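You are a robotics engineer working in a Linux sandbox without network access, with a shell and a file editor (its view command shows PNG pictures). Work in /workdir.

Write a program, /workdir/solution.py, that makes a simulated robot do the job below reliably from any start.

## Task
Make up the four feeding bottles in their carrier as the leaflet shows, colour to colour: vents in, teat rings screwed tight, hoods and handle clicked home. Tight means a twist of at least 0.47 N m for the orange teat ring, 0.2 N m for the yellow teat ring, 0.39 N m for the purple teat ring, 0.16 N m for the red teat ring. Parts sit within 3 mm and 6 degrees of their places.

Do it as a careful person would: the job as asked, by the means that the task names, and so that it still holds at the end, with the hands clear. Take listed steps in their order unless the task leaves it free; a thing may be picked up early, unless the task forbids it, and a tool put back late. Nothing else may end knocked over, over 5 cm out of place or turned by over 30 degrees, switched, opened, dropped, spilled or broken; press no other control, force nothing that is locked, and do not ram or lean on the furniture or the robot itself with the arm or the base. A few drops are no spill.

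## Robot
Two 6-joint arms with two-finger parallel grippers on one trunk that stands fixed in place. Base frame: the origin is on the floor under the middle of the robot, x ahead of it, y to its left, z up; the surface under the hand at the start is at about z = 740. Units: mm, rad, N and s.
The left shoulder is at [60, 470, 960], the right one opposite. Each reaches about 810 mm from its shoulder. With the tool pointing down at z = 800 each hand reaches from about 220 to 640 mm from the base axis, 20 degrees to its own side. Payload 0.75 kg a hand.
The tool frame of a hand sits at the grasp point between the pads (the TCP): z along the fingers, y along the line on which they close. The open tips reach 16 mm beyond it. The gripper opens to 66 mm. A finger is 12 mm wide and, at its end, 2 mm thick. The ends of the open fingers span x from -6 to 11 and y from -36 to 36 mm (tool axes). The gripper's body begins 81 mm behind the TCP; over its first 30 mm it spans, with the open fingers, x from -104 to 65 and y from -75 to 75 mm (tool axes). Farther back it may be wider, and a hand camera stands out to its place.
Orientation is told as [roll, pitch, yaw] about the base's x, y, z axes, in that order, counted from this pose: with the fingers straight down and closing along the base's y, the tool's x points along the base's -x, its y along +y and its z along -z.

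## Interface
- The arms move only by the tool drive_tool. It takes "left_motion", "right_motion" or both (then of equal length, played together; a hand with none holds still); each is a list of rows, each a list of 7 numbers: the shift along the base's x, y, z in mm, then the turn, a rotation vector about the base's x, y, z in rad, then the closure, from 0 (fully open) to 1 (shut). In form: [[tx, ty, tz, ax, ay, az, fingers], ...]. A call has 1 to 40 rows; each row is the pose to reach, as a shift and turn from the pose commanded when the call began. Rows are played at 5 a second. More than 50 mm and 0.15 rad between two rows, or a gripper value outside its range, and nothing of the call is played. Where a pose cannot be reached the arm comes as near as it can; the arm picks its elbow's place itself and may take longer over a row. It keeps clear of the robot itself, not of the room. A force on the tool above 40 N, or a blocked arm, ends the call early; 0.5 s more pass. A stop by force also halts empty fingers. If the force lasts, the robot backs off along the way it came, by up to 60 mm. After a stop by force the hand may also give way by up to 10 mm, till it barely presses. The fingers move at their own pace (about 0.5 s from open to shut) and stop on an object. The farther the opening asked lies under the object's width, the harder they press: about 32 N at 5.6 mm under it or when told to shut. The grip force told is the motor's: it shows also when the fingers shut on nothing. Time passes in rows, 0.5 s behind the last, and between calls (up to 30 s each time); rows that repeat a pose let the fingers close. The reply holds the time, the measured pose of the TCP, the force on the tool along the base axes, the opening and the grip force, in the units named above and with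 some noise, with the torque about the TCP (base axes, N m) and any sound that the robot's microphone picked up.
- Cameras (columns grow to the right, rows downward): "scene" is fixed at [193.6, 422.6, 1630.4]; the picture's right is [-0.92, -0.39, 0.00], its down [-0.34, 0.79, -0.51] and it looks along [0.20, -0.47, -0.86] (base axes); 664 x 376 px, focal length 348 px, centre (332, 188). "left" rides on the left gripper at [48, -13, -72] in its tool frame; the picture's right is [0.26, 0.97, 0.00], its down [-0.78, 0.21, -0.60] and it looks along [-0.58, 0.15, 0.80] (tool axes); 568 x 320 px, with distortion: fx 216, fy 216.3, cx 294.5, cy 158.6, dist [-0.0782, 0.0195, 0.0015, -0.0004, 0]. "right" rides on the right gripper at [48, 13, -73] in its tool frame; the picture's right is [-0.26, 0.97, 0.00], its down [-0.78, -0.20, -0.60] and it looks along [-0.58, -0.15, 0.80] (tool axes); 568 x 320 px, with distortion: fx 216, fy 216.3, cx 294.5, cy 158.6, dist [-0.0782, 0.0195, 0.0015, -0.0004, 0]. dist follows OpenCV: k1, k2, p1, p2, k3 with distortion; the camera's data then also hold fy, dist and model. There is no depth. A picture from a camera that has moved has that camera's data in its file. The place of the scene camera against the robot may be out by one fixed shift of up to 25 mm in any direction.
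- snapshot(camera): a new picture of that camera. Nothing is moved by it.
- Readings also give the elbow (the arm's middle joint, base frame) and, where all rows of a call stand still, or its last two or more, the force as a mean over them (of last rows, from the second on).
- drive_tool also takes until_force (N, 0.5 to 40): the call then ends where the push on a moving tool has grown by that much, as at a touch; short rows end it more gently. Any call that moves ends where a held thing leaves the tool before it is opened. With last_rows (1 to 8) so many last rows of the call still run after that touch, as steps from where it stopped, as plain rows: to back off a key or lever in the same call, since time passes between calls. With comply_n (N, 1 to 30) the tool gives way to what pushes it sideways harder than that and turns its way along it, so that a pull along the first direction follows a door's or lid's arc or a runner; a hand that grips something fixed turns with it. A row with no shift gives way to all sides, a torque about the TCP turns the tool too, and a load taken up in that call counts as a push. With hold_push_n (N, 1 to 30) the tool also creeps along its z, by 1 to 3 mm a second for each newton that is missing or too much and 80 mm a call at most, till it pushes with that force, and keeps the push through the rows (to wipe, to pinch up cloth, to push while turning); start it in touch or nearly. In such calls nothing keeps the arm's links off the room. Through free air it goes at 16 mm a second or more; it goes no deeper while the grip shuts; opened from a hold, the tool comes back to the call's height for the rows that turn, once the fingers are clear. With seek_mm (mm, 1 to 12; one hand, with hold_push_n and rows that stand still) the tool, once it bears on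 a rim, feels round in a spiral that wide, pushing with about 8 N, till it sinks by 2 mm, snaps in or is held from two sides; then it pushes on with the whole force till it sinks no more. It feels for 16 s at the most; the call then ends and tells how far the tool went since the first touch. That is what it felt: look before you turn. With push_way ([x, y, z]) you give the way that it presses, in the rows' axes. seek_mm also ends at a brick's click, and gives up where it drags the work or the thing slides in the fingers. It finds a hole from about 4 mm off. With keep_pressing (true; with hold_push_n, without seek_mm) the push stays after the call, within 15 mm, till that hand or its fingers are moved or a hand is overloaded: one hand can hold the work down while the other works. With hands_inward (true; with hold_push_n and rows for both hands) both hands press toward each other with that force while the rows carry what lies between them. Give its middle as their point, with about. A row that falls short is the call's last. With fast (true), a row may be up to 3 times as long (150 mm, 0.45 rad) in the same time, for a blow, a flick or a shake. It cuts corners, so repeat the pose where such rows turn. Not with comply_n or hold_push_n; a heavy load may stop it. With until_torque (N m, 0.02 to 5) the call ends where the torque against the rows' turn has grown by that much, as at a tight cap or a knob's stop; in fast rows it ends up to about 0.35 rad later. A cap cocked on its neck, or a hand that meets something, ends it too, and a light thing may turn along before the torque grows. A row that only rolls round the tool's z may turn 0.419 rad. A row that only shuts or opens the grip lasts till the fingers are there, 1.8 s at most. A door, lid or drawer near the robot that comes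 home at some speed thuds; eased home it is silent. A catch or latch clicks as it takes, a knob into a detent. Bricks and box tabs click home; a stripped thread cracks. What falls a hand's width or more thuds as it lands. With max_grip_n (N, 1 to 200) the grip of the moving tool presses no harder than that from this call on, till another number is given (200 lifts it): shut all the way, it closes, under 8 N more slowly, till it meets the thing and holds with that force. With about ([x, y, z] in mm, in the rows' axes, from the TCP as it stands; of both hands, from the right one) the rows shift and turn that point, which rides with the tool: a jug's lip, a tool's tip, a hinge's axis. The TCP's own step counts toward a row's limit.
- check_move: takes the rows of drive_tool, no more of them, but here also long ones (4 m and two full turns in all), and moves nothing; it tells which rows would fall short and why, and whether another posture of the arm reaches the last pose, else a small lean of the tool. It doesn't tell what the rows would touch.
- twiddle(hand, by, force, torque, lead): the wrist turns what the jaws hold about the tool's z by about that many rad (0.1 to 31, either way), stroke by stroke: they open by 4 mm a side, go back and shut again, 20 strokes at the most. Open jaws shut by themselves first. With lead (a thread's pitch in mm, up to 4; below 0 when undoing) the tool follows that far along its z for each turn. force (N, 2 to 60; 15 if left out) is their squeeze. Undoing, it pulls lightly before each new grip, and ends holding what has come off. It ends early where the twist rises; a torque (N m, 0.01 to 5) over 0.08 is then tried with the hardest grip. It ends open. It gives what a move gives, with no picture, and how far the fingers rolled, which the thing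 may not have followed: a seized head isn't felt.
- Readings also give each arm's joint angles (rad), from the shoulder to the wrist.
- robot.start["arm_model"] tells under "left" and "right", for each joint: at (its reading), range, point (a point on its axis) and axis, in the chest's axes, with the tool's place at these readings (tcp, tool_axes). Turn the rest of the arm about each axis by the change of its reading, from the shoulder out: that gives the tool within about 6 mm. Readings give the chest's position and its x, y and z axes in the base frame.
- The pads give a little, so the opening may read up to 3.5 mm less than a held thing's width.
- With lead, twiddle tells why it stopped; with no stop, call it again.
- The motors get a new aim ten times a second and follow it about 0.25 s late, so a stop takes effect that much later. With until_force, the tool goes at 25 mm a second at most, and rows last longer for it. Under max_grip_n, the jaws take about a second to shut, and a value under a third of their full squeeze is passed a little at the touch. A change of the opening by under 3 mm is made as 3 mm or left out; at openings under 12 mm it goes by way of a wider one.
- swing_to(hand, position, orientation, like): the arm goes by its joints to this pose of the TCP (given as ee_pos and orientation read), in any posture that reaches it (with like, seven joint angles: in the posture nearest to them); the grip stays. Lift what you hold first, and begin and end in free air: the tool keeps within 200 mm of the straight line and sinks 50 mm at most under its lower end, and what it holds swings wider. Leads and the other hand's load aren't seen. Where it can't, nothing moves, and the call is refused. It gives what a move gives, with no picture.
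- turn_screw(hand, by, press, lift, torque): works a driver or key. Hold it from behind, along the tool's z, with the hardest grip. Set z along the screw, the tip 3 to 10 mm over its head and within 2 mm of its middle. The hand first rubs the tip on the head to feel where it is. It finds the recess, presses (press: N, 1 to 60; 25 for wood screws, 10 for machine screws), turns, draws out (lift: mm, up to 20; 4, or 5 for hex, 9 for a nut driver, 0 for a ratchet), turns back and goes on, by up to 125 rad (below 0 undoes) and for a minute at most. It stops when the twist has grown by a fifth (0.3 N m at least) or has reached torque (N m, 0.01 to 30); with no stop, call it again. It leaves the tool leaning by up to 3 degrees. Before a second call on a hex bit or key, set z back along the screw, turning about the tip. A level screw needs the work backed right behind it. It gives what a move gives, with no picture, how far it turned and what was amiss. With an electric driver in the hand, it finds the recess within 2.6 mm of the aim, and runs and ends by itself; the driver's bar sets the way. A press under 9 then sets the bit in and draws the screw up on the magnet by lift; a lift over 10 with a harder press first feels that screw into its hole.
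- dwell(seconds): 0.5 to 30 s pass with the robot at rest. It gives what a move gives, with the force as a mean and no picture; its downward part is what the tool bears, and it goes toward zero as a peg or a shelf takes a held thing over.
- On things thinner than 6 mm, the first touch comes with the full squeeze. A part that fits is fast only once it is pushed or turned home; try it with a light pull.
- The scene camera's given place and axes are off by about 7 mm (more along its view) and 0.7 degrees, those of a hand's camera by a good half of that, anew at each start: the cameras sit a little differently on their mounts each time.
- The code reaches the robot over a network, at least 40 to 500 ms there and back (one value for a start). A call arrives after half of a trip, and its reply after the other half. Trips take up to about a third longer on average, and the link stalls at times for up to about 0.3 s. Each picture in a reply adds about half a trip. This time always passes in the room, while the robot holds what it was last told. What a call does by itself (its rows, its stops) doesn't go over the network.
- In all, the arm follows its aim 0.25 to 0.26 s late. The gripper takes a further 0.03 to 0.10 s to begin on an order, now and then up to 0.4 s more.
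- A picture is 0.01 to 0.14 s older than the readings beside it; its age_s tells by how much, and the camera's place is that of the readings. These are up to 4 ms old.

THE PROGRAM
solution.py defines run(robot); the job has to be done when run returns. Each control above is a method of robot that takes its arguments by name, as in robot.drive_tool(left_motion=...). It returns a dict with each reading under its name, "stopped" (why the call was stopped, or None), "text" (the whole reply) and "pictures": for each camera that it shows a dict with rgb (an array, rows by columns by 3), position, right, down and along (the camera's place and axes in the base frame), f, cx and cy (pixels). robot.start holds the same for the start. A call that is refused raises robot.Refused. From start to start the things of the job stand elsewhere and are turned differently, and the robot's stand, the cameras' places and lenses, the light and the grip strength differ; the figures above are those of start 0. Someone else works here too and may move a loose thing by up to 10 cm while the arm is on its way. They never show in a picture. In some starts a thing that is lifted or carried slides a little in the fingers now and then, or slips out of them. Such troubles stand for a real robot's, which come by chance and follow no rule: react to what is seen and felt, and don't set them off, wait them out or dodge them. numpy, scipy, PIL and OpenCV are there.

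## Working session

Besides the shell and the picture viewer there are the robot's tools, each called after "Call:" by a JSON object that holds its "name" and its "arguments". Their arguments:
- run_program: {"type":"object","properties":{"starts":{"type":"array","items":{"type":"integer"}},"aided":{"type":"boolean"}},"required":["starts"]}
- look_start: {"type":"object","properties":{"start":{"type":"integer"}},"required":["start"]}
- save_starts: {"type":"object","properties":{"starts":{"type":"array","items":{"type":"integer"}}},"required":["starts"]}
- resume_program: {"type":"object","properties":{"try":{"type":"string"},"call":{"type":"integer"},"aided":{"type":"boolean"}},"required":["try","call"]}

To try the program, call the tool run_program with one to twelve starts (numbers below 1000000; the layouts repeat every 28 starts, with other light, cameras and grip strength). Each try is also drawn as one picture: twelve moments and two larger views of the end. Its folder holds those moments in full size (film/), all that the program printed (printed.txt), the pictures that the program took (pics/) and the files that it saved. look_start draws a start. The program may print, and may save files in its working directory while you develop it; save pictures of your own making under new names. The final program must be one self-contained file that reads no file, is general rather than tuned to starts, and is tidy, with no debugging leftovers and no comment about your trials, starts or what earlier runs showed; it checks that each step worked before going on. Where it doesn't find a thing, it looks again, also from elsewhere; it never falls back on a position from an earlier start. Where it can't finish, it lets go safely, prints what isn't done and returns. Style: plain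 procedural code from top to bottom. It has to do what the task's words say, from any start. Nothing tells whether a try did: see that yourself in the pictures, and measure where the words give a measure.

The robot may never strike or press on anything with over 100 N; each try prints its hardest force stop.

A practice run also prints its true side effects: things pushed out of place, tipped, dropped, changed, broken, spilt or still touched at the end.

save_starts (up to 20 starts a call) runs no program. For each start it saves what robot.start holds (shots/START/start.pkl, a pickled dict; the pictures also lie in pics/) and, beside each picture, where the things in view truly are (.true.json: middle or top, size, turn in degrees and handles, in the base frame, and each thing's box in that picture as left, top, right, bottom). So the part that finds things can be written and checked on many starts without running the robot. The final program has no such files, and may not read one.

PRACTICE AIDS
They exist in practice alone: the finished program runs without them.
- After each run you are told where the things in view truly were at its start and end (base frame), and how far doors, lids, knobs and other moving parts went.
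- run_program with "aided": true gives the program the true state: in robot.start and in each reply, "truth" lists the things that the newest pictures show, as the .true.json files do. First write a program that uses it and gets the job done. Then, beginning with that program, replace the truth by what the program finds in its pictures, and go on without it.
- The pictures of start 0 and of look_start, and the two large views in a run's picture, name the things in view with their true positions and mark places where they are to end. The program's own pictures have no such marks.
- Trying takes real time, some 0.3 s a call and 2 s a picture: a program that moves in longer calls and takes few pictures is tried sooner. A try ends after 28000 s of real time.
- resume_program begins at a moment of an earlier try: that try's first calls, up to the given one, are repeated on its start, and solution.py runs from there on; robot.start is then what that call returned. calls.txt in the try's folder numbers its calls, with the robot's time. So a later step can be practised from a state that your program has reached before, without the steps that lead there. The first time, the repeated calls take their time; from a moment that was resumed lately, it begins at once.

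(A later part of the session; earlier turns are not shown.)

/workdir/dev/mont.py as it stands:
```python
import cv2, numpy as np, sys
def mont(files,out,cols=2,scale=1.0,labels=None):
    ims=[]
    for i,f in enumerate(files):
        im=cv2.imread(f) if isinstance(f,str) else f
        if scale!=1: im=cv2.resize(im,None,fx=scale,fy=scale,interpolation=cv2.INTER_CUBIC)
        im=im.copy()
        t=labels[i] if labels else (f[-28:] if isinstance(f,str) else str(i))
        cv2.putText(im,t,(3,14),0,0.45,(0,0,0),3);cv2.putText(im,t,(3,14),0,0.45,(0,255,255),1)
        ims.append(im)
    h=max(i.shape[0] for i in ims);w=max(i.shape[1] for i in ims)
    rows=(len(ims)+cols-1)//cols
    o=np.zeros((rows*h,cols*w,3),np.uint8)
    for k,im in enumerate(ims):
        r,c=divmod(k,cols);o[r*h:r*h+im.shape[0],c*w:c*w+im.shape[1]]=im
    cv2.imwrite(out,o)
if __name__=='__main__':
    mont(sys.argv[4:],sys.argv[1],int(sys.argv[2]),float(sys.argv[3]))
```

View /workdir/v/a.png

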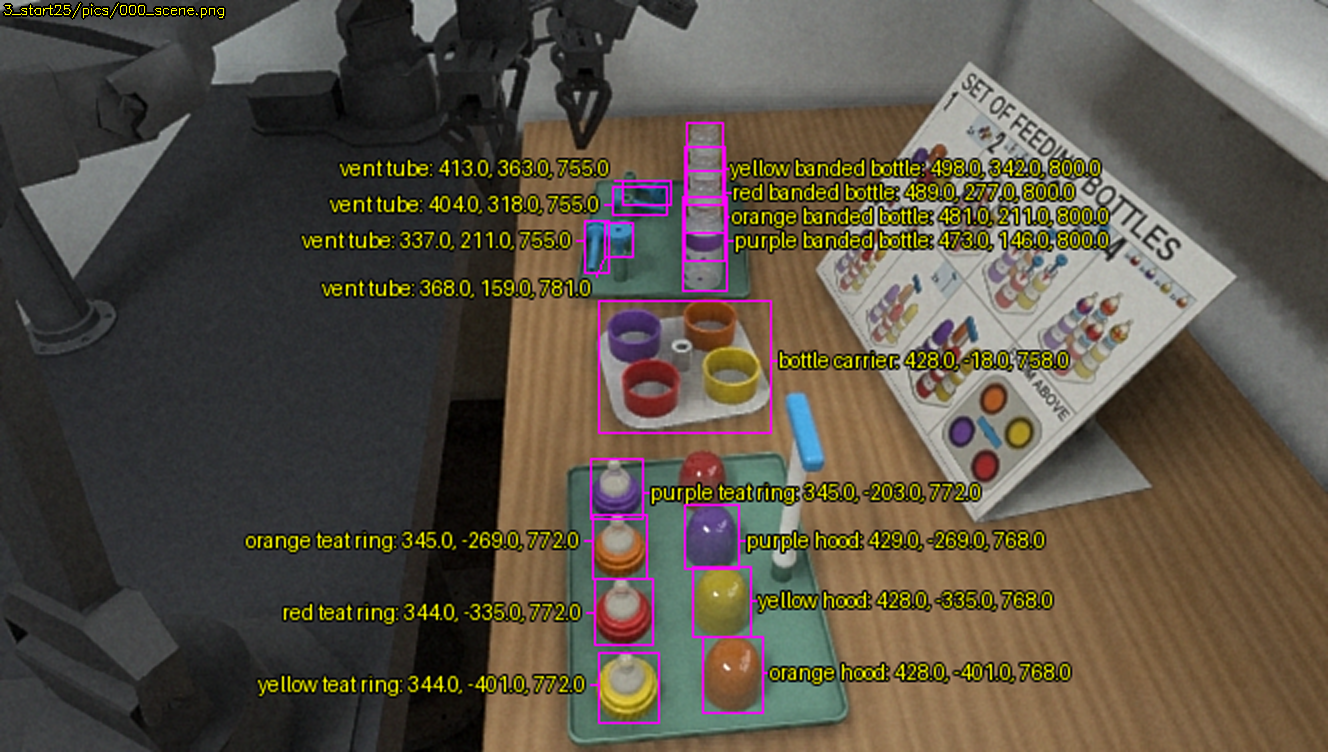

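```bash
cd /workdir; cat > solution.py <<'E'
import numpy as np, time, pickle, os
from scipy.spatial.transform import Rotation as Rot
def run(robot):
    print(os.getcwd(), list(robot.start.keys()))
    print([m for m in dir(robot) if not m.startswith('_')])
    def show(r,t):
        print('----',t, 'wall',round(time.time()-T0,1)); print(r['text']); print({k:type(v).__name__ for k,v in r.items()}.keys(), list(r.get('pictures',{}).keys()))
    T0=time.time()
    r=robot.drive_tool(left_motion=[[0,20*i,0,0,0,0,0] for i in range(1,6)]); show(r,'left y+100')
    r=robot.dwell(seconds=1); show(r,'dwell')
    r=robot.drive_tool(right_motion=[[0,-20*i,-10*i,0,0,0,0] for i in range(1,6)]); show(r,'right')
    r=robot.snapshot(camera='right'); show(r,'snap')
    r=robot.check_move(right_motion=[[400,200,-200,0,0,0,0]]); show(r,'check')
    r=robot.drive_tool(right_motion=[[0,0,0,0,0,0,1]]); show(r,'shut')
    r=robot.drive_tool(right_motion=[[0,0,0,0,0,0,0.5]],left_motion=[[0,0,0,0,0,0,0.75]]); show(r,'half')
    print(r.get('truth')[:2])
E
```

```text
(no output)
```

Call:
{"name": "run_program", "arguments": {"starts": [25], "aided": true}}

```text
start 25: the program ran to its end; ended at 8 s after 7 calls; force stops 0; side effects: none; picture: runs/004_start25/film.png
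truly, at the start (base frame, mm): bottle carrier middle [428.0, -18.0, 758.0], turned -82.0 degrees; orange banded bottle middle [481.0, 211.0, 800.0], turned -97.0 degrees; vent tube middle [413.0, 363.0, 755.0], turned 44.0 degrees; yellow banded bottle middle [498.0, 342.0, 800.0], turned -97.0 degrees; vent tube middle [404.0, 318.0, 755.0], turned -90.0 degrees; purple banded bottle middle [473.0, 146.0, 800.0], turned -97.0 degrees; vent tube middle [337.0, 211.0, 755.0], turned 165.0 degrees; red banded bottle middle [489.0, 277.0, 800.0], turned -97.0 degrees; vent tube middle [368.0, 159.0, 781.0], turned 83.0 degrees; orange teat ring middle [345.0, -269.0, 772.0], turned 90.0 degrees; orange hood middle [428.0, -401.0, 768.0], turned 90.0 degrees; yellow teat ring middle [344.0, -401.0, 772.0], turned 90.0 degrees; yellow hood middle [428.0, -335.0, 768.0], turned 90.0 degrees; purple teat ring middle [345.0, -203.0, 772.0], turned 90.0 degrees; purple hood middle [429.0, -269.0, 768.0], turned 90.0 degrees; red teat ring middle [344.0, -335.0, 772.0], turned 90.0 degrees
truly, at the end (base frame, mm): bottle carrier middle [428.0, -18.0, 758.0], turned -82.0 degrees; orange banded bottle middle [481.0, 211.0, 800.0], turned -97.0 degrees; vent tube middle [413.0, 363.0, 755.0], turned 44.0 degrees; yellow banded bottle middle [498.0, 342.0, 800.0], turned -97.0 degrees; vent tube middle [404.0, 318.0, 755.0], turned -90.0 degrees; purple banded bottle middle [473.0, 146.0, 800.0], turned -97.0 degrees; vent tube middle [337.0, 211.0, 755.0], turned 165.0 degrees; red banded bottle middle [489.0, 277.0, 800.0], turned -97.0 degrees; vent tube middle [368.0, 159.0, 781.0], turned 83.0 degrees; orange teat ring middle [345.0, -269.0, 772.0], turned 90.0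 degrees; orange hood middle [428.0, -401.0, 768.0], turned 90.0 degrees; yellow teat ring middle [344.0, -401.0, 772.0], turned 90.0 degrees; yellow hood middle [428.0, -335.0, 768.0], turned 90.0 degrees; purple teat ring middle [345.0, -203.0, 772.0], turned 90.0 degrees; purple hood middle [429.0, -269.0, 768.0], turned 90.0 degrees; red teat ring middle [344.0, -335.0, 772.0], turned 90.0 degrees
ght_opening: 0.0
right_grip_force: 26.0
right_joint angles: [0.899, -0.072, 0.0, 1.806, 0.0, 1.431, 0.894]
right_elbow: [84.1, -439.9, 1263.2]
right joints allow a turn about the tool's z of: [2.094, -3.84]
chest position: [0.0, -0.1, 960.2]
chest axes: [[1.0, 0.0, 0.0], [0.0, 1.0, 0.0], [0.0, 0.0, 1.0]]
dict_keys(['stopped', 'text', 'time_s', 'left_ee_pos', 'left_orientation', 'left_ft_force', 'left_mean force', 'left_torque', 'left_opening', 'left_grip_force', 'left_joint angles', 'left_elbow', 'right_ee_pos', 'right_orientation', 'right_ft_force', 'right_mean force', 'right_torque', 'right_opening', 'right_grip_force', 'right_joint angles', 'right_elbow', "right joints allow a turn about the tool's z of", 'chest position', 'chest axes', 'truth', 'pictures']) []
---- half wall 7.4
time_s: 8.4
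left_ee_pos: [336.6, 201.2, 987.3]
left_orientation: [0.019, 0.021, -0.005]
left_ft_force: [1.3, -2.2, -0.1]
left_mean force: [1.81, -2.6, -0.12]
left_torque: [-0.02, -0.08, 0.08]
left_opening: 16.0
left_grip_force: 0.1
left_joint angles: [0.77, 0.131, 0.0, 1.649, 0.002, 1.389, 0.764]
left_elbow: [131.1, 400.9, 1250.0]
right_ee_pos: [265.3, -211.5, 1015.0]
right_orientation: [-0.016, 0.012, 0.004]
right_ft_force: [2.6, 3.9, 1.2]
right_mean force: [2.01, 3.67, 0.41]
right_torque: [-0.09, 0.05, -0.01]
right_opening: 33.0
right_grip_force: 0.0
right_joint angles: [0.899, -0.072, 0.0, 1.806, 0.0, 1.426, 0.894]
right_elbow: [84.1, -439.9, 1263.2]
left joints allow a turn about the tool's z of: [3.665, -2.269]
right joints allow a turn about the tool's z of: [2.094, -3.84]
chest position: [0.0, -0.1, 960.2]
chest axes: [[1.0, 0.0, 0.0], [0.0, 1.0, 0.0], [0.0, 0.0, 1.0]]
dict_keys(['stopped', 'text', 'time_s', 'left_ee_pos', 'left_orientation', 'left_ft_force', 'left_mean force', 'left_torque', 'left_opening', 'left_grip_force', 'left_joint angles', 'left_elbow', 'right_ee_pos', 'right_orientation', 'right_ft_force', 'right_mean force', 'right_torque', 'right_opening', 'right_grip_force', 'right_joint angles', 'right_elbow', "left joints allow a turn about the tool's z of", "right joints allow a turn about the tool's z of", 'chest position', 'chest axes', 'truth', 'pictures']) []
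[{'name': 'bottle carrier', 'centre': [428.0, -18.0, 758.0], 'size': [176.0, 176.0, 36.0], 'yaw': -82.0, 'tilt': 0, 'foot_top_z': [740.0, 776.0]}, {'name': 'orange banded bottle', 'centre': [481.0, 211.0, 800.0], 'size': [52.0, 50.0, 112.0], 'yaw': -97.0, 'tilt': 0, 'foot_top_z': [744.0, 856.0]}]
```

```bash
cd /workdir; ls -R runs/004_start25 | head -30; grep -v -E "chest|elbow|dict_keys|joint angles" runs/004_start25/printed.txt | cut -c1-330 | head -70; cat runs/004_start25/calls.txt | cut -c1-200
```

```text
runs/004_start25:
calls.txt
film
film.png
pics
printed.txt
solution.py

runs/004_start25/film:
00_0s.png
01_0s.png
02_0s.png
03_5s.png
04_5s.png
05_5s.png
06_5s.png
07_5s.png
08_5s.png
09_8s.png
10_8s.png
11_8s.png

runs/004_start25/pics:
000_left.json
000_left.png
000_right.json
000_right.png
000_scene.json
000_scene.png
005_right.json
['Refused', 'start']
---- left y+100 wall 1.2
time_s: 1.7
left_ee_pos: [337.7, 199.9, 987.5]
left_orientation: [0.019, 0.019, -0.002]
left_ft_force: [4.4, -3.7, 0.4]
left_torque: [-0.02, 0.04, 0.08]
left_opening: 65.9
left_grip_force: 0.2
right_ee_pos: [266.6, -113.1, 1064.9]
right_orientation: [-0.017, 0.01, 0.004]
right_ft_force: [0.0, -0.5, -0.8]
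right_torque: [0.06, -0.03, 0.0]
right_opening: 65.9
right_grip_force: 0.0
left joints allow a turn about the tool's z of: [3.665, -2.269]
---- dwell wall 2.3
time_s: 3.4
left_ee_pos: [337.2, 200.5, 987.4]
left_orientation: [0.019, 0.019, -0.003]
left_ft_force: [4.0, -4.9, 0.9]
left_mean force: [3.89, -4.51, 0.87]
left_torque: [0.0, 0.04, 0.06]
left_opening: 65.9
left_grip_force: 0.0
right_ee_pos: [266.6, -113.1, 1064.9]
right_orientation: [-0.017, 0.01, 0.004]
right_ft_force: [-0.9, -1.3, 0.0]
right_mean force: [-0.2, -0.51, -0.37]
right_torque: [0.06, -0.02, 0.01]
right_opening: 65.9
right_grip_force: 0.1
---- right wall 3.8
time_s: 5.2
left_ee_pos: [337.1, 200.7, 987.3]
left_orientation: [0.019, 0.019, -0.003]
left_ft_force: [3.3, -3.6, 0.6]
left_torque: [0.07, 0.05, 0.12]
left_opening: 65.9
left_grip_force: 0.1
right_ee_pos: [265.6, -211.0, 1015.0]
right_orientation: [-0.021, 0.016, 0.003]
right_ft_force: [1.6, 3.8, 0.1]
right_torque: [-0.02, 0.08, -0.08]
right_opening: 65.9
right_grip_force: 0.0
right joints allow a turn about the tool's z of: [2.094, -3.84]
---- snap wall 4.9
taken
---- check wall 5.5
right hand would fall short: row 1 (row 1: the arm is stretched; short by 189.0 mm and 0.0 rad; no clear posture reaches the last pose from here)
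---- shut wall 6.5
time_s: 7.2
left_ee_pos: [337.1, 200.9, 987.3]
left_orientation: [0.019, 0.019, -0.003]
left_ft_force: [2.8, -2.8, 1.4]
left_mean force: [3.29, -3.9, 0.66]
left_torque: [0.01, 0.08, 0.04]
left_opening: 65.9
left_grip_force: 0.2
right_ee_pos: [264.7, -212.5, 1014.8]
right_orientation: [-0.019, 0.016, 0.003]
right_ft_force: [0.6, 1.8, -1.3]
right_mean force: [1.49, 3.08, 0.32]
right_torque: [0.04, -0.1, -0.06]
right_opening: 0.0
right_grip_force: 26.0
right joints allow a turn about the tool's z of: [2.094, -3.84]
---- half wall 7.4
time_s: 8.4
1 1.7 s drive_tool
2 3.4 s dwell
3 5.2 s drive_tool
4 5.5 s snapshot
5 5.8 s check_move
6 7.2 s drive_tool
7 8.4 s drive_tool
```

```bash
cd /workdir; head -3 runs/004_start25/printed.txt | cut -c1-200; cat > dev/xlib.py <<'E'
import numpy as np, time, pickle, cv2
from scipy.spatial.transform import Rotation as Rot
np.set_printoptions(precision=2,suppress=True,linewidth=160)
R0=np.diag([-1.,1.,-1.])
class G: pass
G.log=[]
def rpy2R(a): return Rot.from_euler('xyz',a).as_matrix()@R0
def R2rpy(R): return Rot.from_matrix(R@R0).as_euler('xyz')
def rotv(v): return Rot.from_rotvec(v).as_matrix()
def init(robot):
    G.robot=robot; G.r=robot.start; G.grip={h:1-robot.start[h+'_opening']/66 if robot.start[h+'_grip_force']<3 else 1. for h in('left','right')}
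    for h in G.grip: G.grip[h]=float(np.clip(G.grip[h],0,1))
    G.n=0
def call(name,**k):
    r=getattr(G.robot,name)(**k); G.n+=1
    if 'left_ee_pos' in r: G.r=r
    G.log.append((G.n,name,k,{a:b for a,b in r.items() if a!='pictures'}))
    return r
def pose(h): return np.array(G.r[h+'_ee_pos']),rpy2R(G.r[h+'_orientation'])
def brief(h,tag=''):
    r=G.r
    extra=[l for l in r['text'].split('\n') if not l.startswith(('left_','right_','chest','time_s','left joints','right joints'))]
    print(f"[{G.n}] {tag} t={r['time_s']} p={r[h+'_ee_pos']} o={r[h+'_orientation']} F={r.get(h+'_mean force',r[h+'_ft_force'])} T={r[h+'_torque']} op={r[h+'_opening']} gf={r[h+'_grip_force']}",r['stopped'] or '',*extra)
def shift(h,d,rv=(0,0,0),grip=None,step=30,astep=0.14,hold=1,**k):
    d=np.array(d,float); rv=np.array(rv,float)
    if grip is not None: G.grip[h]=grip
    n=int(max(1,np.ceil(np.linalg.norm(d)/step),np.ceil(np.linalg.norm(rv)/astep)))
    rows=[[*(d*i/n),*(rv*i/n),G.grip[h]] for i in range(1,n+1)]
    rows+= [rows[-1]]*hold
    return call('drive_tool',**{h+'_motion':[[float(x) for x in r] for r in rows[:40]]},**k)
def move(h,p,R=None,fix=1,**k):
    for i in range(1+fix):
        p0,Rc=pose(h)
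        if R is None: R=Rc
        r=shift(h,np.array(p)-p0,Rot.from_matrix(R@Rc.T).as_rotvec(),**k)
        if r['stopped']: break
    return r
def snap(cam,tag=''):
    r=call('snapshot',camera=cam); pic=r['pictures'][cam]
    G.pics.append(dict(n=G.n,tag=tag,cam=cam,pic=pic,read={a:b for a,b in G.r.items() if a not in('pictures','text')},truth=r.get('truth')))
    return pic
G.pics=[]
def save():
    pickle.dump(dict(log=G.log,pics=G.pics,start=G.robot.start),open('log.pkl','wb'))
E
cat > dev/x1.py <<'E'
def run(robot):
    init(robot)
    try:
        move('left',[330,330,1020],rpy2R([0,0,0]),fix=0)
        for p,o in [([345,-300,900],[0,0,0]),([345,-270,840],[0,0,0]),([280,-300,860],[0,-0.5,0]),([300,-230,830],[0,-0.6,0]),([330,-300,1000],[0,-0.4,0]),([330,-120,1000],[0,0,0]),
                    ([400,-18,950],[0,0.3,0]),([428,-18,870],[0,0,0]),([428,-18,820],[0,0.2,0]),([340,-18,830],[0,-0.5,0]),([330,-100,1000],[0,0,0]),([300,-300,1020],[0,0,0])]:
            move('right',p,rpy2R(o)); brief('right'); snap('right')
        for p,o in [([400,250,980],[0,0.3,0]),([470,250,910],[0,0,0]),([390,250,880],[0,-0.5,0]),([370,160,880],[0,-0.2,0]),([340,211,860],[0,0,0]),([400,330,900],[0,0.2,0]),([400,100,950],[0,0,0]),([428,-18,900],[0,0,0])]:
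            move('left',p,rpy2R(o)); brief('left'); snap('left')
        move('left',[330,0,1000],rpy2R([0,0,0]))
        move('right',[330,-250,1000],rpy2R([0,-0.7,1.57])); brief('right'); snap('right')
        move('left',[330,0,1000],rpy2R([0,0,-1.57])); snap('right'); snap('scene')
    finally: save()
E
cat dev/xlib.py dev/x1.py > solution.py
```

```text
/workdir/runs/004_start25 ['stopped', 'text', 'time_s', 'left_ee_pos', 'left_orientation', 'left_ft_force', 'left_torque', 'left_opening', 'left_grip_force', 'left_joint angles', 'left_elbow', 'right_
['Refused', 'start']
---- left y+100 wall 1.2
```

Call:
{"name": "run_program", "arguments": {"starts": [25], "aided": true}}

```text
start 25: the program ran to its end; ended at 85 s after 70 calls; force stops 0; side effects: none; picture: runs/005_start25/film.png
truly, at the start (base frame, mm): bottle carrier middle [428.0, -18.0, 758.0], turned -82.0 degrees; orange banded bottle middle [481.0, 211.0, 800.0], turned -97.0 degrees; vent tube middle [413.0, 363.0, 755.0], turned 44.0 degrees; yellow banded bottle middle [498.0, 342.0, 800.0], turned -97.0 degrees; vent tube middle [404.0, 318.0, 755.0], turned -90.0 degrees; purple banded bottle middle [473.0, 146.0, 800.0], turned -97.0 degrees; vent tube middle [337.0, 211.0, 755.0], turned 165.0 degrees; red banded bottle middle [489.0, 277.0, 800.0], turned -97.0 degrees; vent tube middle [368.0, 159.0, 781.0], turned 83.0 degrees; orange teat ring middle [345.0, -269.0, 772.0], turned 90.0 degrees; orange hood middle [428.0, -401.0, 768.0], turned 90.0 degrees; yellow teat ring middle [344.0, -401.0, 772.0], turned 90.0 degrees; yellow hood middle [428.0, -335.0, 768.0], turned 90.0 degrees; purple teat ring middle [345.0, -203.0, 772.0], turned 90.0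 degrees; purple hood middle [429.0, -269.0, 768.0], turned 90.0 degrees; red teat ring middle [344.0, -335.0, 772.0], turned 90.0 degrees
truly, at the end (base frame, mm): bottle carrier middle [428.0, -18.0, 758.0], turned -82.0 degrees; orange banded bottle middle [481.0, 211.0, 800.0], turned -97.0 degrees; vent tube middle [413.0, 363.0, 755.0], turned 44.0 degrees; yellow banded bottle middle [498.0, 342.0, 800.0], turned -97.0 degrees; vent tube middle [404.0, 318.0, 755.0], turned -90.0 degrees; purple banded bottle middle [473.0, 146.0, 800.0], turned -97.0 degrees; vent tube middle [337.0, 211.0, 755.0], turned 165.0 degrees; red banded bottle middle [489.0, 277.0, 800.0], turned -97.0 degrees; vent tube middle [368.0, 159.0, 781.0], turned 83.0 degrees; orange teat ring middle [345.0, -269.0, 772.0], turned 90.0 degrees; orange hood middle [428.0, -401.0, 768.0], turned 90.0 degrees; yellow teat ring middle [344.0, -401.0, 772.0], turned 90.0 degrees; yellow hood middle [428.0, -335.0, 768.0], turned 90.0 degrees; purple teat ring middle [345.0, -203.0, 772.0], turned 90.0 degrees; purple hood middle [429.0, -269.0, 768.0], turned 90.0 degrees; red teat ring middle [344.0, -335.0, 772.0], turned 90.0 degrees
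03, -0.602, 0.003] F=[-1.5, -3.1, 2.4] T=[-0.01, 0.03, 0.01] op=65.9 gf=0.1 
[15]  t=19.9 p=[329.9, -299.7, 1000.0] o=[0.003, -0.396, -0.005] F=[0.3, 1.9, -1.4] T=[-0.04, 0.02, -0.09] op=65.9 gf=0.0 
[18]  t=23.6 p=[330.9, -120.1, 1000.2] o=[-0.002, 0.0, -0.007] F=[-3.1, -4.1, -1.4] T=[0.0, -0.09, -0.03] op=65.9 gf=0.0 
[21]  t=26.8 p=[383.7, -33.0, 957.8] o=[0.002, 0.246, 0.009] F=[-3.9, -3.8, -0.1] T=[0.05, -0.06, 0.02] op=65.9 gf=0.0  right hand out of reach, approached as far as the arm can: row 1 (row 1: the arm is stretched; short by 23.0 mm and 0.052 rad)
[24]  t=30.1 p=[428.0, -18.3, 870.3] o=[-0.002, -0.002, 0.004] F=[-2.5, -3.4, -0.8] T=[0.07, 0.02, 0.05] op=65.9 gf=0.1 
[27]  t=32.6 p=[424.3, -14.0, 840.6] o=[0.016, 0.15, 0.005] F=[-2.2, -1.6, 3.0] T=[-0.1, 0.0, -0.05] op=65.9 gf=0.1  right hand out of reach, approached as far as the arm can: row 1 (row 1: joint 2 at its end (1 is at the shoulder); short by 11.0 mm and 0.035 rad)
[30]  t=36.2 p=[342.6, -18.8, 830.7] o=[0.007, -0.504, -0.003] F=[2.5, 5.1, -1.7] T=[0.04, 0.04, 0.04] op=65.9 gf=0.1 
[33]  t=40.1 p=[330.8, -98.0, 1001.4] o=[0.002, 0.0, -0.004] F=[4.5, 7.0, -0.3] T=[-0.03, 0.07, -0.09] op=65.9 gf=0.0 
[36]  t=44.0 p=[300.4, -303.3, 1021.0] o=[0.007, 0.003, 0.0] F=[4.4, 1.6, 1.1] T=[0.03, 0.06, 0.08] op=65.9 gf=0.0 
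[39]  t=47.4 p=[400.4, 250.7, 980.1] o=[0.002, 0.299, 0.002] F=[-5.3, 4.0, -1.8] T=[-0.06, -0.1, -0.03] op=65.9 gf=0.1 
[42]  t=50.7 p=[470.1, 248.5, 908.8] o=[-0.002, 0.002, -0.002] F=[2.6, -1.9, 1.9] T=[0.0, 0.06, 0.04] op=65.9 gf=0.1 
[45]  t=54.0 p=[388.9, 251.1, 878.6] o=[0.0, -0.503, -0.004] F=[3.5, -3.0, -2.0] T=[0.06, 0.02, -0.02] op=65.9 gf=0.1 
[48]  t=57.3 p=[369.3, 160.5, 879.9] o=[-0.002, -0.197, -0.003] F=[-3.1, 3.2, 0.4] T=[0.07, 0.0, 0.05] op=65.9 gf=0.0 
[51]  t=60.5 p=[339.0, 210.9, 860.5] o=[0.002, -0.002, 0.002] F=[4.5, -4.2, -1.8] T=[0.04, -0.02, 0.02] op=65.9 gf=0.0 
[54]  t=64.0 p=[400.4, 332.2, 900.5] o=[-0.005, 0.202, 0.002] F=[-5.2, 1.6, 0.2] T=[0.0, 0.06, 0.07] op=65.9 gf=0.0 
[57]  t=68.1 p=[403.2, 99.2, 947.4] o=[0.003, -0.003, 0.005] F=[2.4, -3.1, 0.9] T=[0.06, 0.03, -0.07] op=65.9 gf=0.0 
[60]  t=71.1 p=[422.5, 7.3, 902.7] o=[0.002, 0.0, 0.001] F=[4.6, -3.3, 0.2] T=[0.05, 0.01, -0.08] op=65.9 gf=0.0  left hand out of reach, approached as far as the arm can: row 1 (row 1: the arm is stretched; short by 29.0 mm and 0.0 rad)
[65]  t=79.3 p=[329.7, -249.7, 998.1] o=[0.014, -0.703, 1.564] F=[-2.8, -0.6, -0.7] T=[0.01, 0.09, -0.04] op=65.9 gf=0.0
```

```bash
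cd /workdir; ls runs/005_start25/pics/*.png | tr '\n' ' '; python3 dev/mont.py v/a.png 3 1.15 $(ls runs/005_start25/pics/*right.png | sed -n '2,6p;9,11p;14p')
```

```text
runs/005_start25/pics/000_left.png runs/005_start25/pics/000_right.png runs/005_start25/pics/000_scene.png runs/005_start25/pics/005_right.png runs/005_start25/pics/008_right.png runs/005_start25/pics/012_right.png runs/005_start25/pics/015_right.png runs/005_start25/pics/019_right.png runs/005_start25/pics/022_right.png runs/005_start25/pics/026_right.png runs/005_start25/pics/030_right.png runs/005_start25/pics/033_right.png runs/005_start25/pics/037_right.png runs/005_start25/pics/041_right.png runs/005_start25/pics/044_right.png runs/005_start25/pics/048_left.png runs/005_start25/pics/051_left.png runs/005_start25/pics/055_left.png runs/005_start25/pics/058_left.png runs/005_start25/pics/062_left.png runs/005_start25/pics/065_left.png runs/005_start25/pics/069_left.png runs/005_start25/pics/072_left.png runs/005_start25/pics/079_right.png runs/005_start25/pics/082_right.png runs/005_start25/pics/084_scene.png 
```

View /workdir/v/a.png

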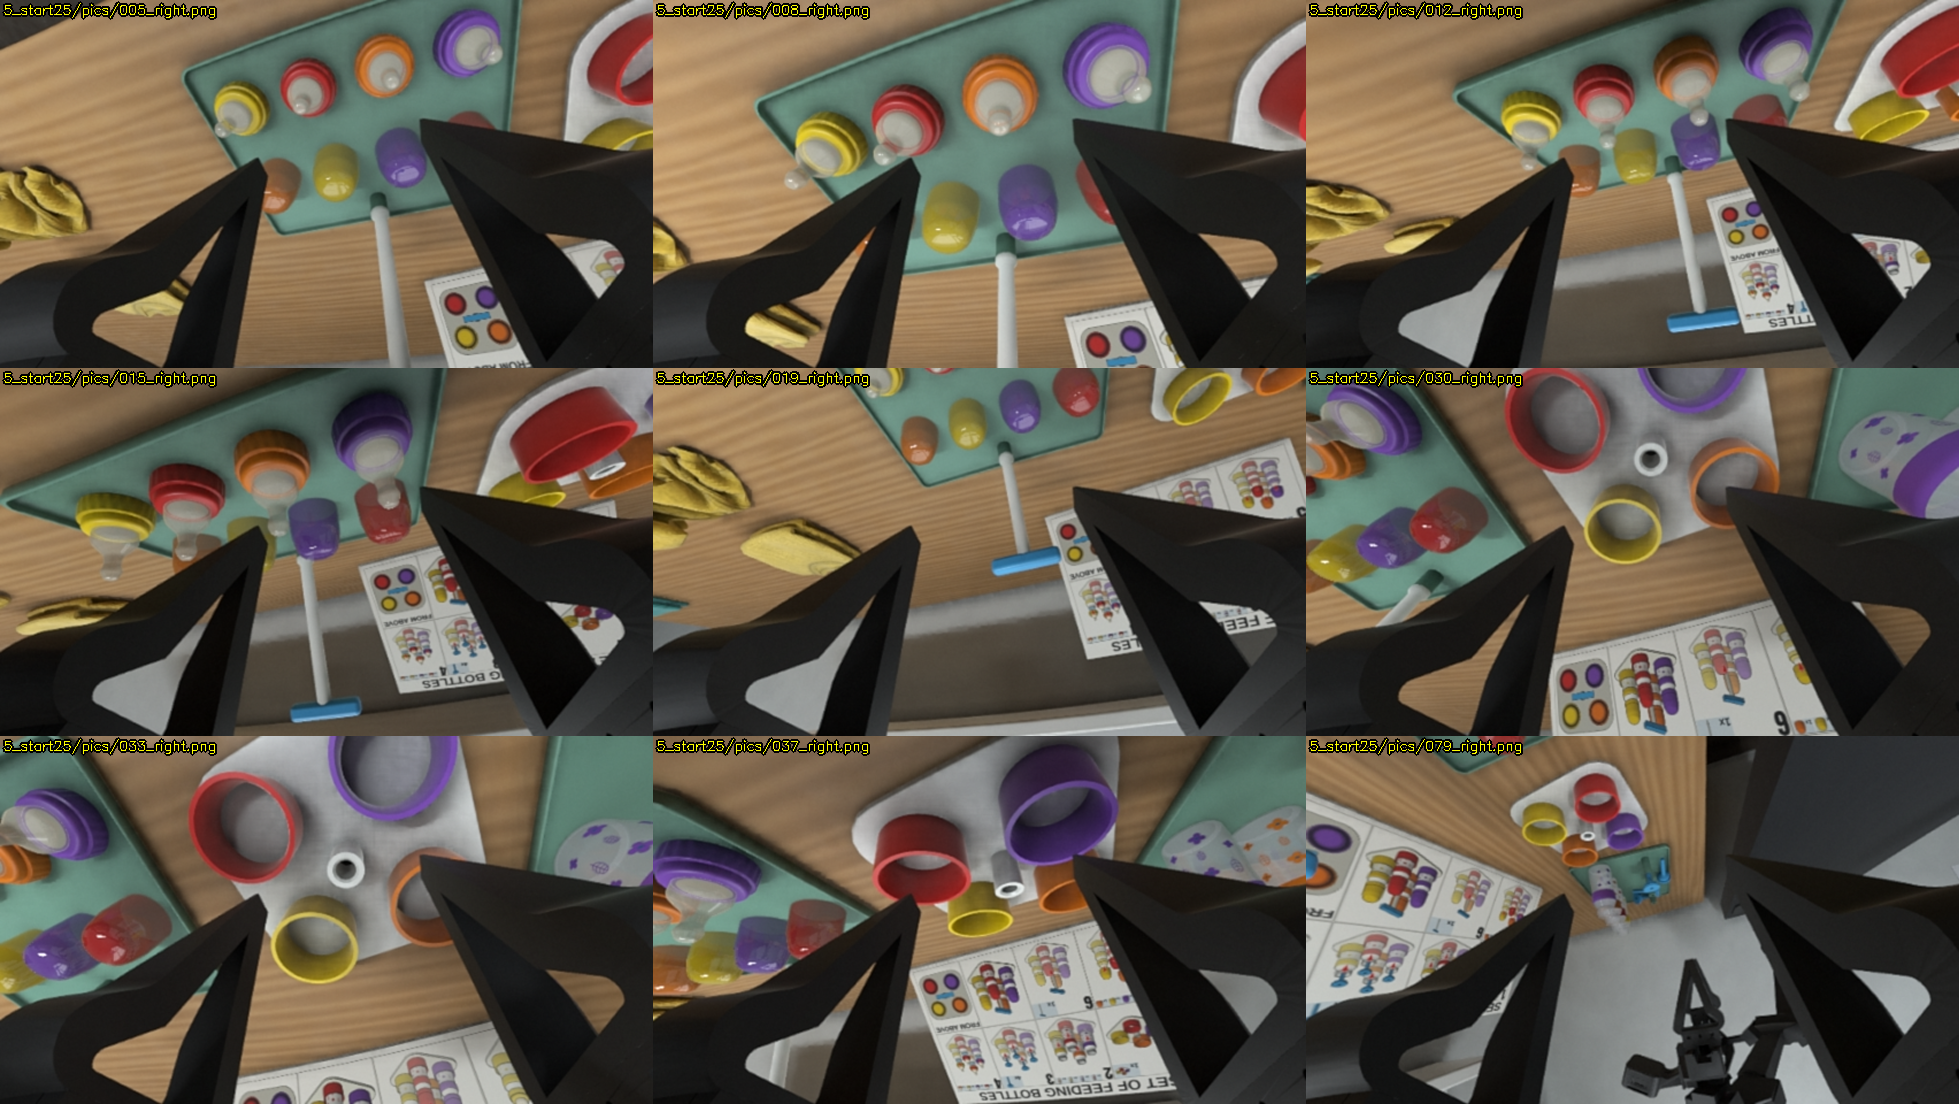

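```bash
cd /workdir; P=runs/005_start25/pics; python3 dev/mont.py v/a.png 3 1.15 $P/048_left.png $P/051_left.png $P/055_left.png $P/058_left.png $P/062_left.png $P/082_right.png; python3 - <<'E'
import cv2
im=cv2.imread('/workdir/runs/005_start25/pics/030_right.png')[195:320,200:460]
im=cv2.rotate(cv2.resize(im,None,fx=4,fy=4,interpolation=cv2.INTER_CUBIC),cv2.ROTATE_180)
im2=cv2.imread('/workdir/runs/005_start25/pics/037_right.png')[170:320,210:470]
im2=cv2.rotate(cv2.resize(im2,None,fx=4,fy=4,interpolation=cv2.INTER_CUBIC),cv2.ROTATE_180)
import numpy as np
cv2.imwrite('/workdir/v/b.png',im2)
E
```

```text
(no output)
```

View /workdir/v/a.png

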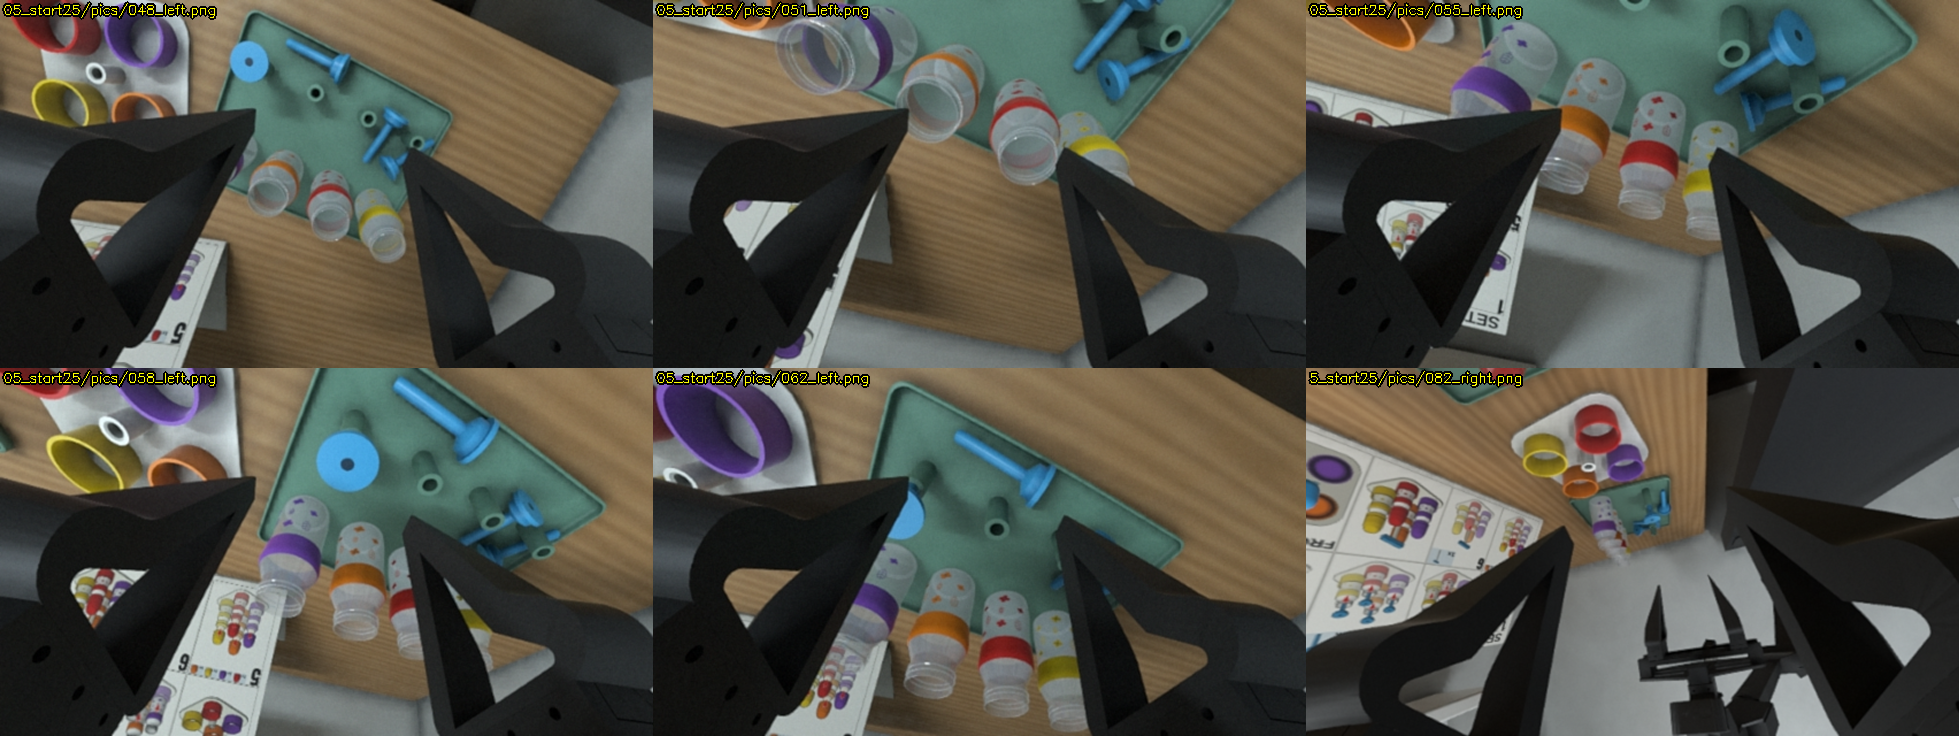

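View /workdir/v/b.png

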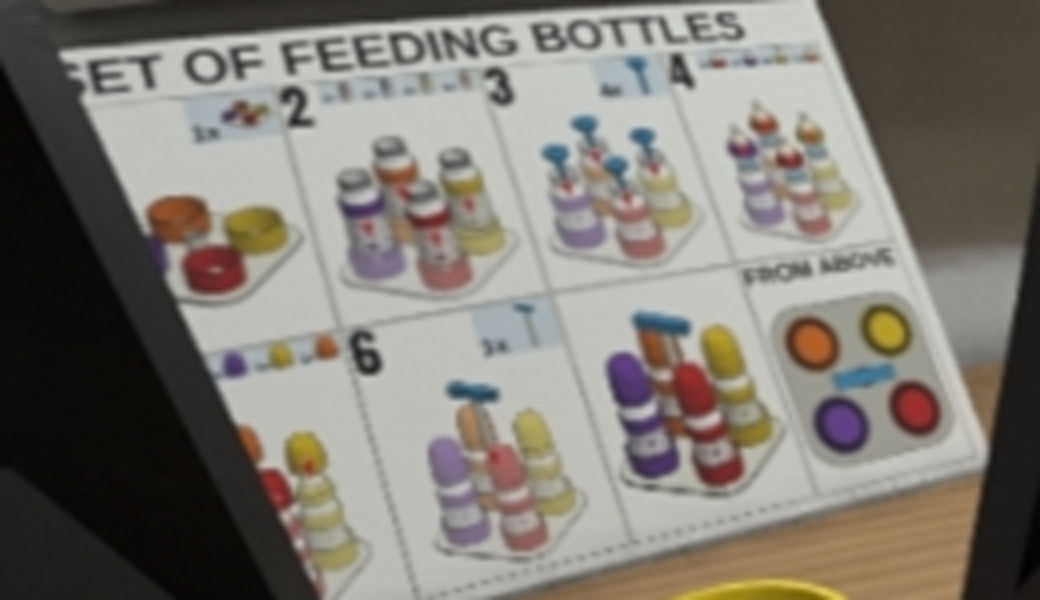

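```bash
cd /workdir; cat > dev/fit0.py <<'E'
import numpy as np, cv2, pickle
from scipy.spatial.transform import Rotation as Rot
from scipy.optimize import least_squares
from scipy.ndimage import map_coordinates
np.set_printoptions(precision=2,suppress=True,linewidth=170)
def campose(p): 
    R=np.array([p['right'],p['down'],p['along']]).T
    u,s,vt=np.linalg.svd(R); return np.array(p['position'],float),u@vt
def proj(p,c,R,X):
    Y=(X-c)@R; z=np.maximum(Y[...,2],1); x=Y[...,0]/z; y=Y[...,1]/z
    if 'dist' in p:
        k1,k2,p1,p2,k3=p['dist']; r2=np.minimum(x*x+y*y,4); g=1+k1*r2+k2*r2*r2
        x,y=x*g+2*p1*x*y+p2*(r2+2*x*x),y*g+p1*(r2+2*y*y)+2*p2*x*y
    return np.stack([p['f']*x+p['cx'],p.get('fy',p['f'])*y+p['cy']],-1)
def circ(xy,z,r,n=48):
    a=np.arange(n)*2*np.pi/n; return np.stack([xy[0]+r*np.cos(a),xy[1]+r*np.sin(a),np.full(n,z)],-1)
def draw(im,uv,col,s,closed=True):
    cv2.polylines(im,[np.int32(((uv+0.5)*s-0.5)*16)],closed,col,1,cv2.LINE_AA,4)
E
cat > dev/t1.py <<'E'
from fit0 import *
from mont import mont
D=pickle.load(open('/workdir/runs/005_start25/log.pkl','rb'))
T=D['start']['truth']
out=[]
for k in [0,1,7,9,12,15]:
    e=D['pics'][k]; p=e['pic']; c,R=campose(p); s=1.15
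    im=cv2.resize(p['rgb'][...,::-1],None,fx=s,fy=s,interpolation=cv2.INTER_CUBIC)
    for t in T:
        if 'ring' in t['name'] or 'hood' in t['name']: draw(im,proj(p,c,R,circ(t['centre'],744,24)),(0,255,0),s)
        if 'banded' in t['name']: draw(im,proj(p,c,R,circ(t['centre'],744,25)),(0,255,0),s);draw(im,proj(p,c,R,circ(t['centre'],856,18)),(0,255,0),s)
        if 'carrier' in t['name']:
            for a in np.radians(t['yaw']+45+90*np.arange(4)):
                draw(im,proj(p,c,R,circ(np.array(t['centre'][:2])+59*np.array([np.cos(a),np.sin(a)]),776,29)),(0,255,0),s)
    out.append(im)
mont(out,'/workdir/v/a.png',3)
E
cd dev; python3 t1.py
```

```text
(no output)
```

View /workdir/v/a.png

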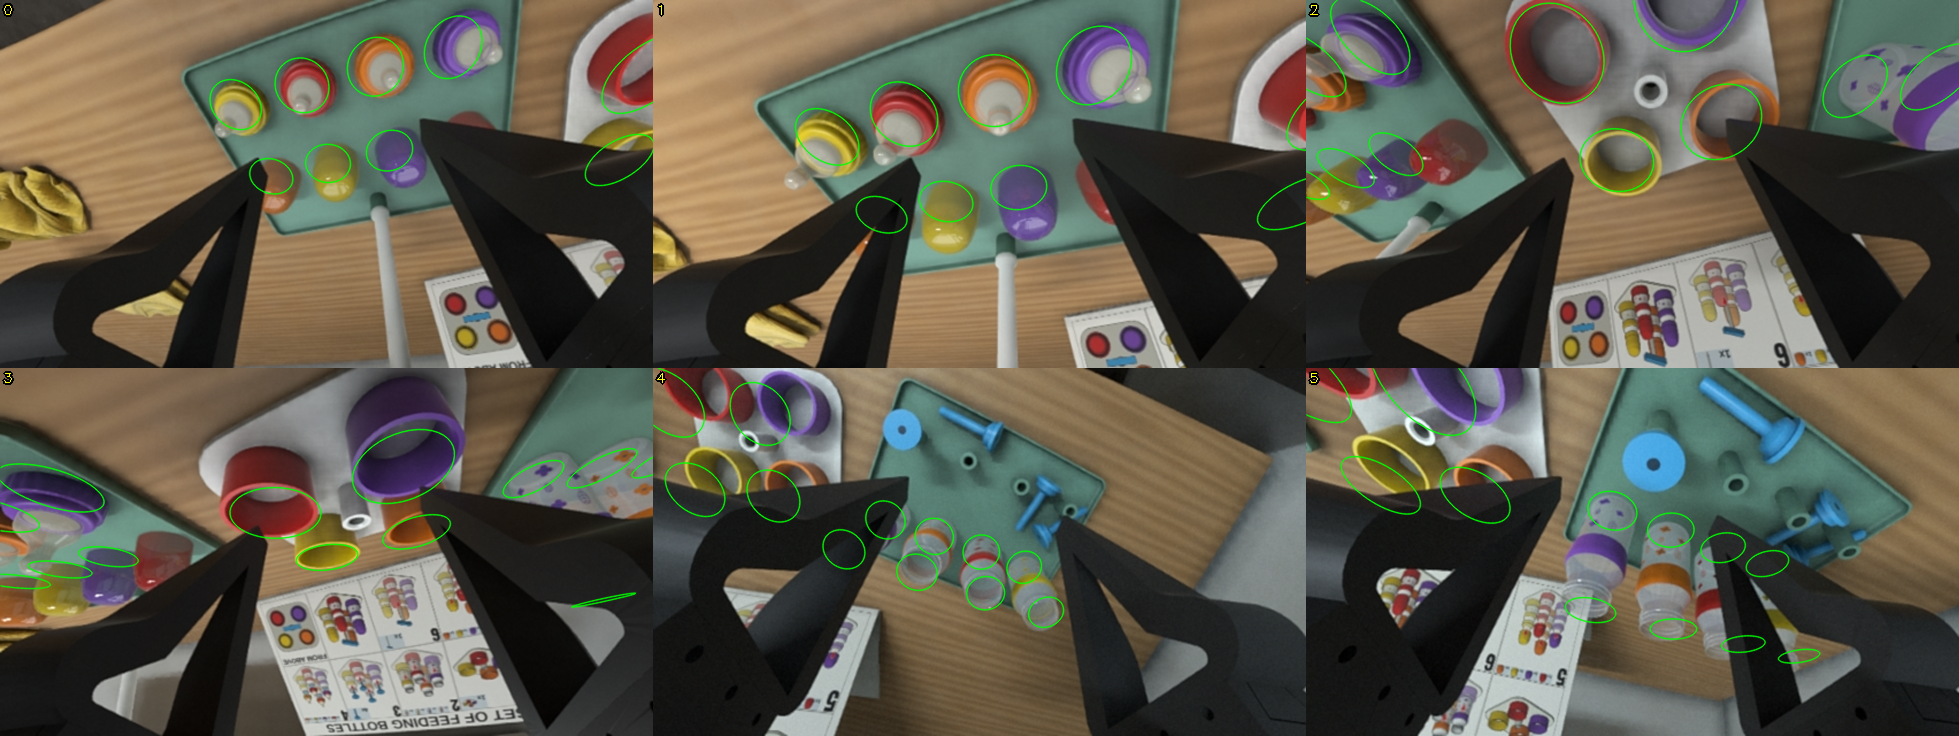

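```bash
cd /workdir; cat > dev/t2.py <<'E'
from fit0 import *
from mont import mont
D=pickle.load(open('/workdir/runs/005_start25/log.pkl','rb'))
P=D['pics']
def crop(k,x0,y0,w,h,s):
    im=P[k]['pic']['rgb'][y0:y0+h,x0:x0+w,::-1]
    return cv2.rotate(cv2.resize(im,None,fx=s,fy=s,interpolation=cv2.INTER_CUBIC),cv2.ROTATE_180)
mont([crop(3,130,20,240,180,2.7),crop(14,190,40,200,160,3),crop(15,330,0,130,100,5),crop(9,260,0,160,160,3),crop(1,230,130,130,130,3.7),crop(19,270,170,170,150,3.2)],'/workdir/v/a.png',3) if 0 else None
mont([crop(3,130,20,240,180,2.7),crop(14,190,40,200,160,3),crop(15,330,0,130,100,4.8),crop(9,260,0,160,160,3),crop(1,230,130,130,130,3.7),crop(21,270,170,170,150,3.2)],'/workdir/v/a.png',3)
E
cd dev; python3 t2.py
```

```text
(no output)
```

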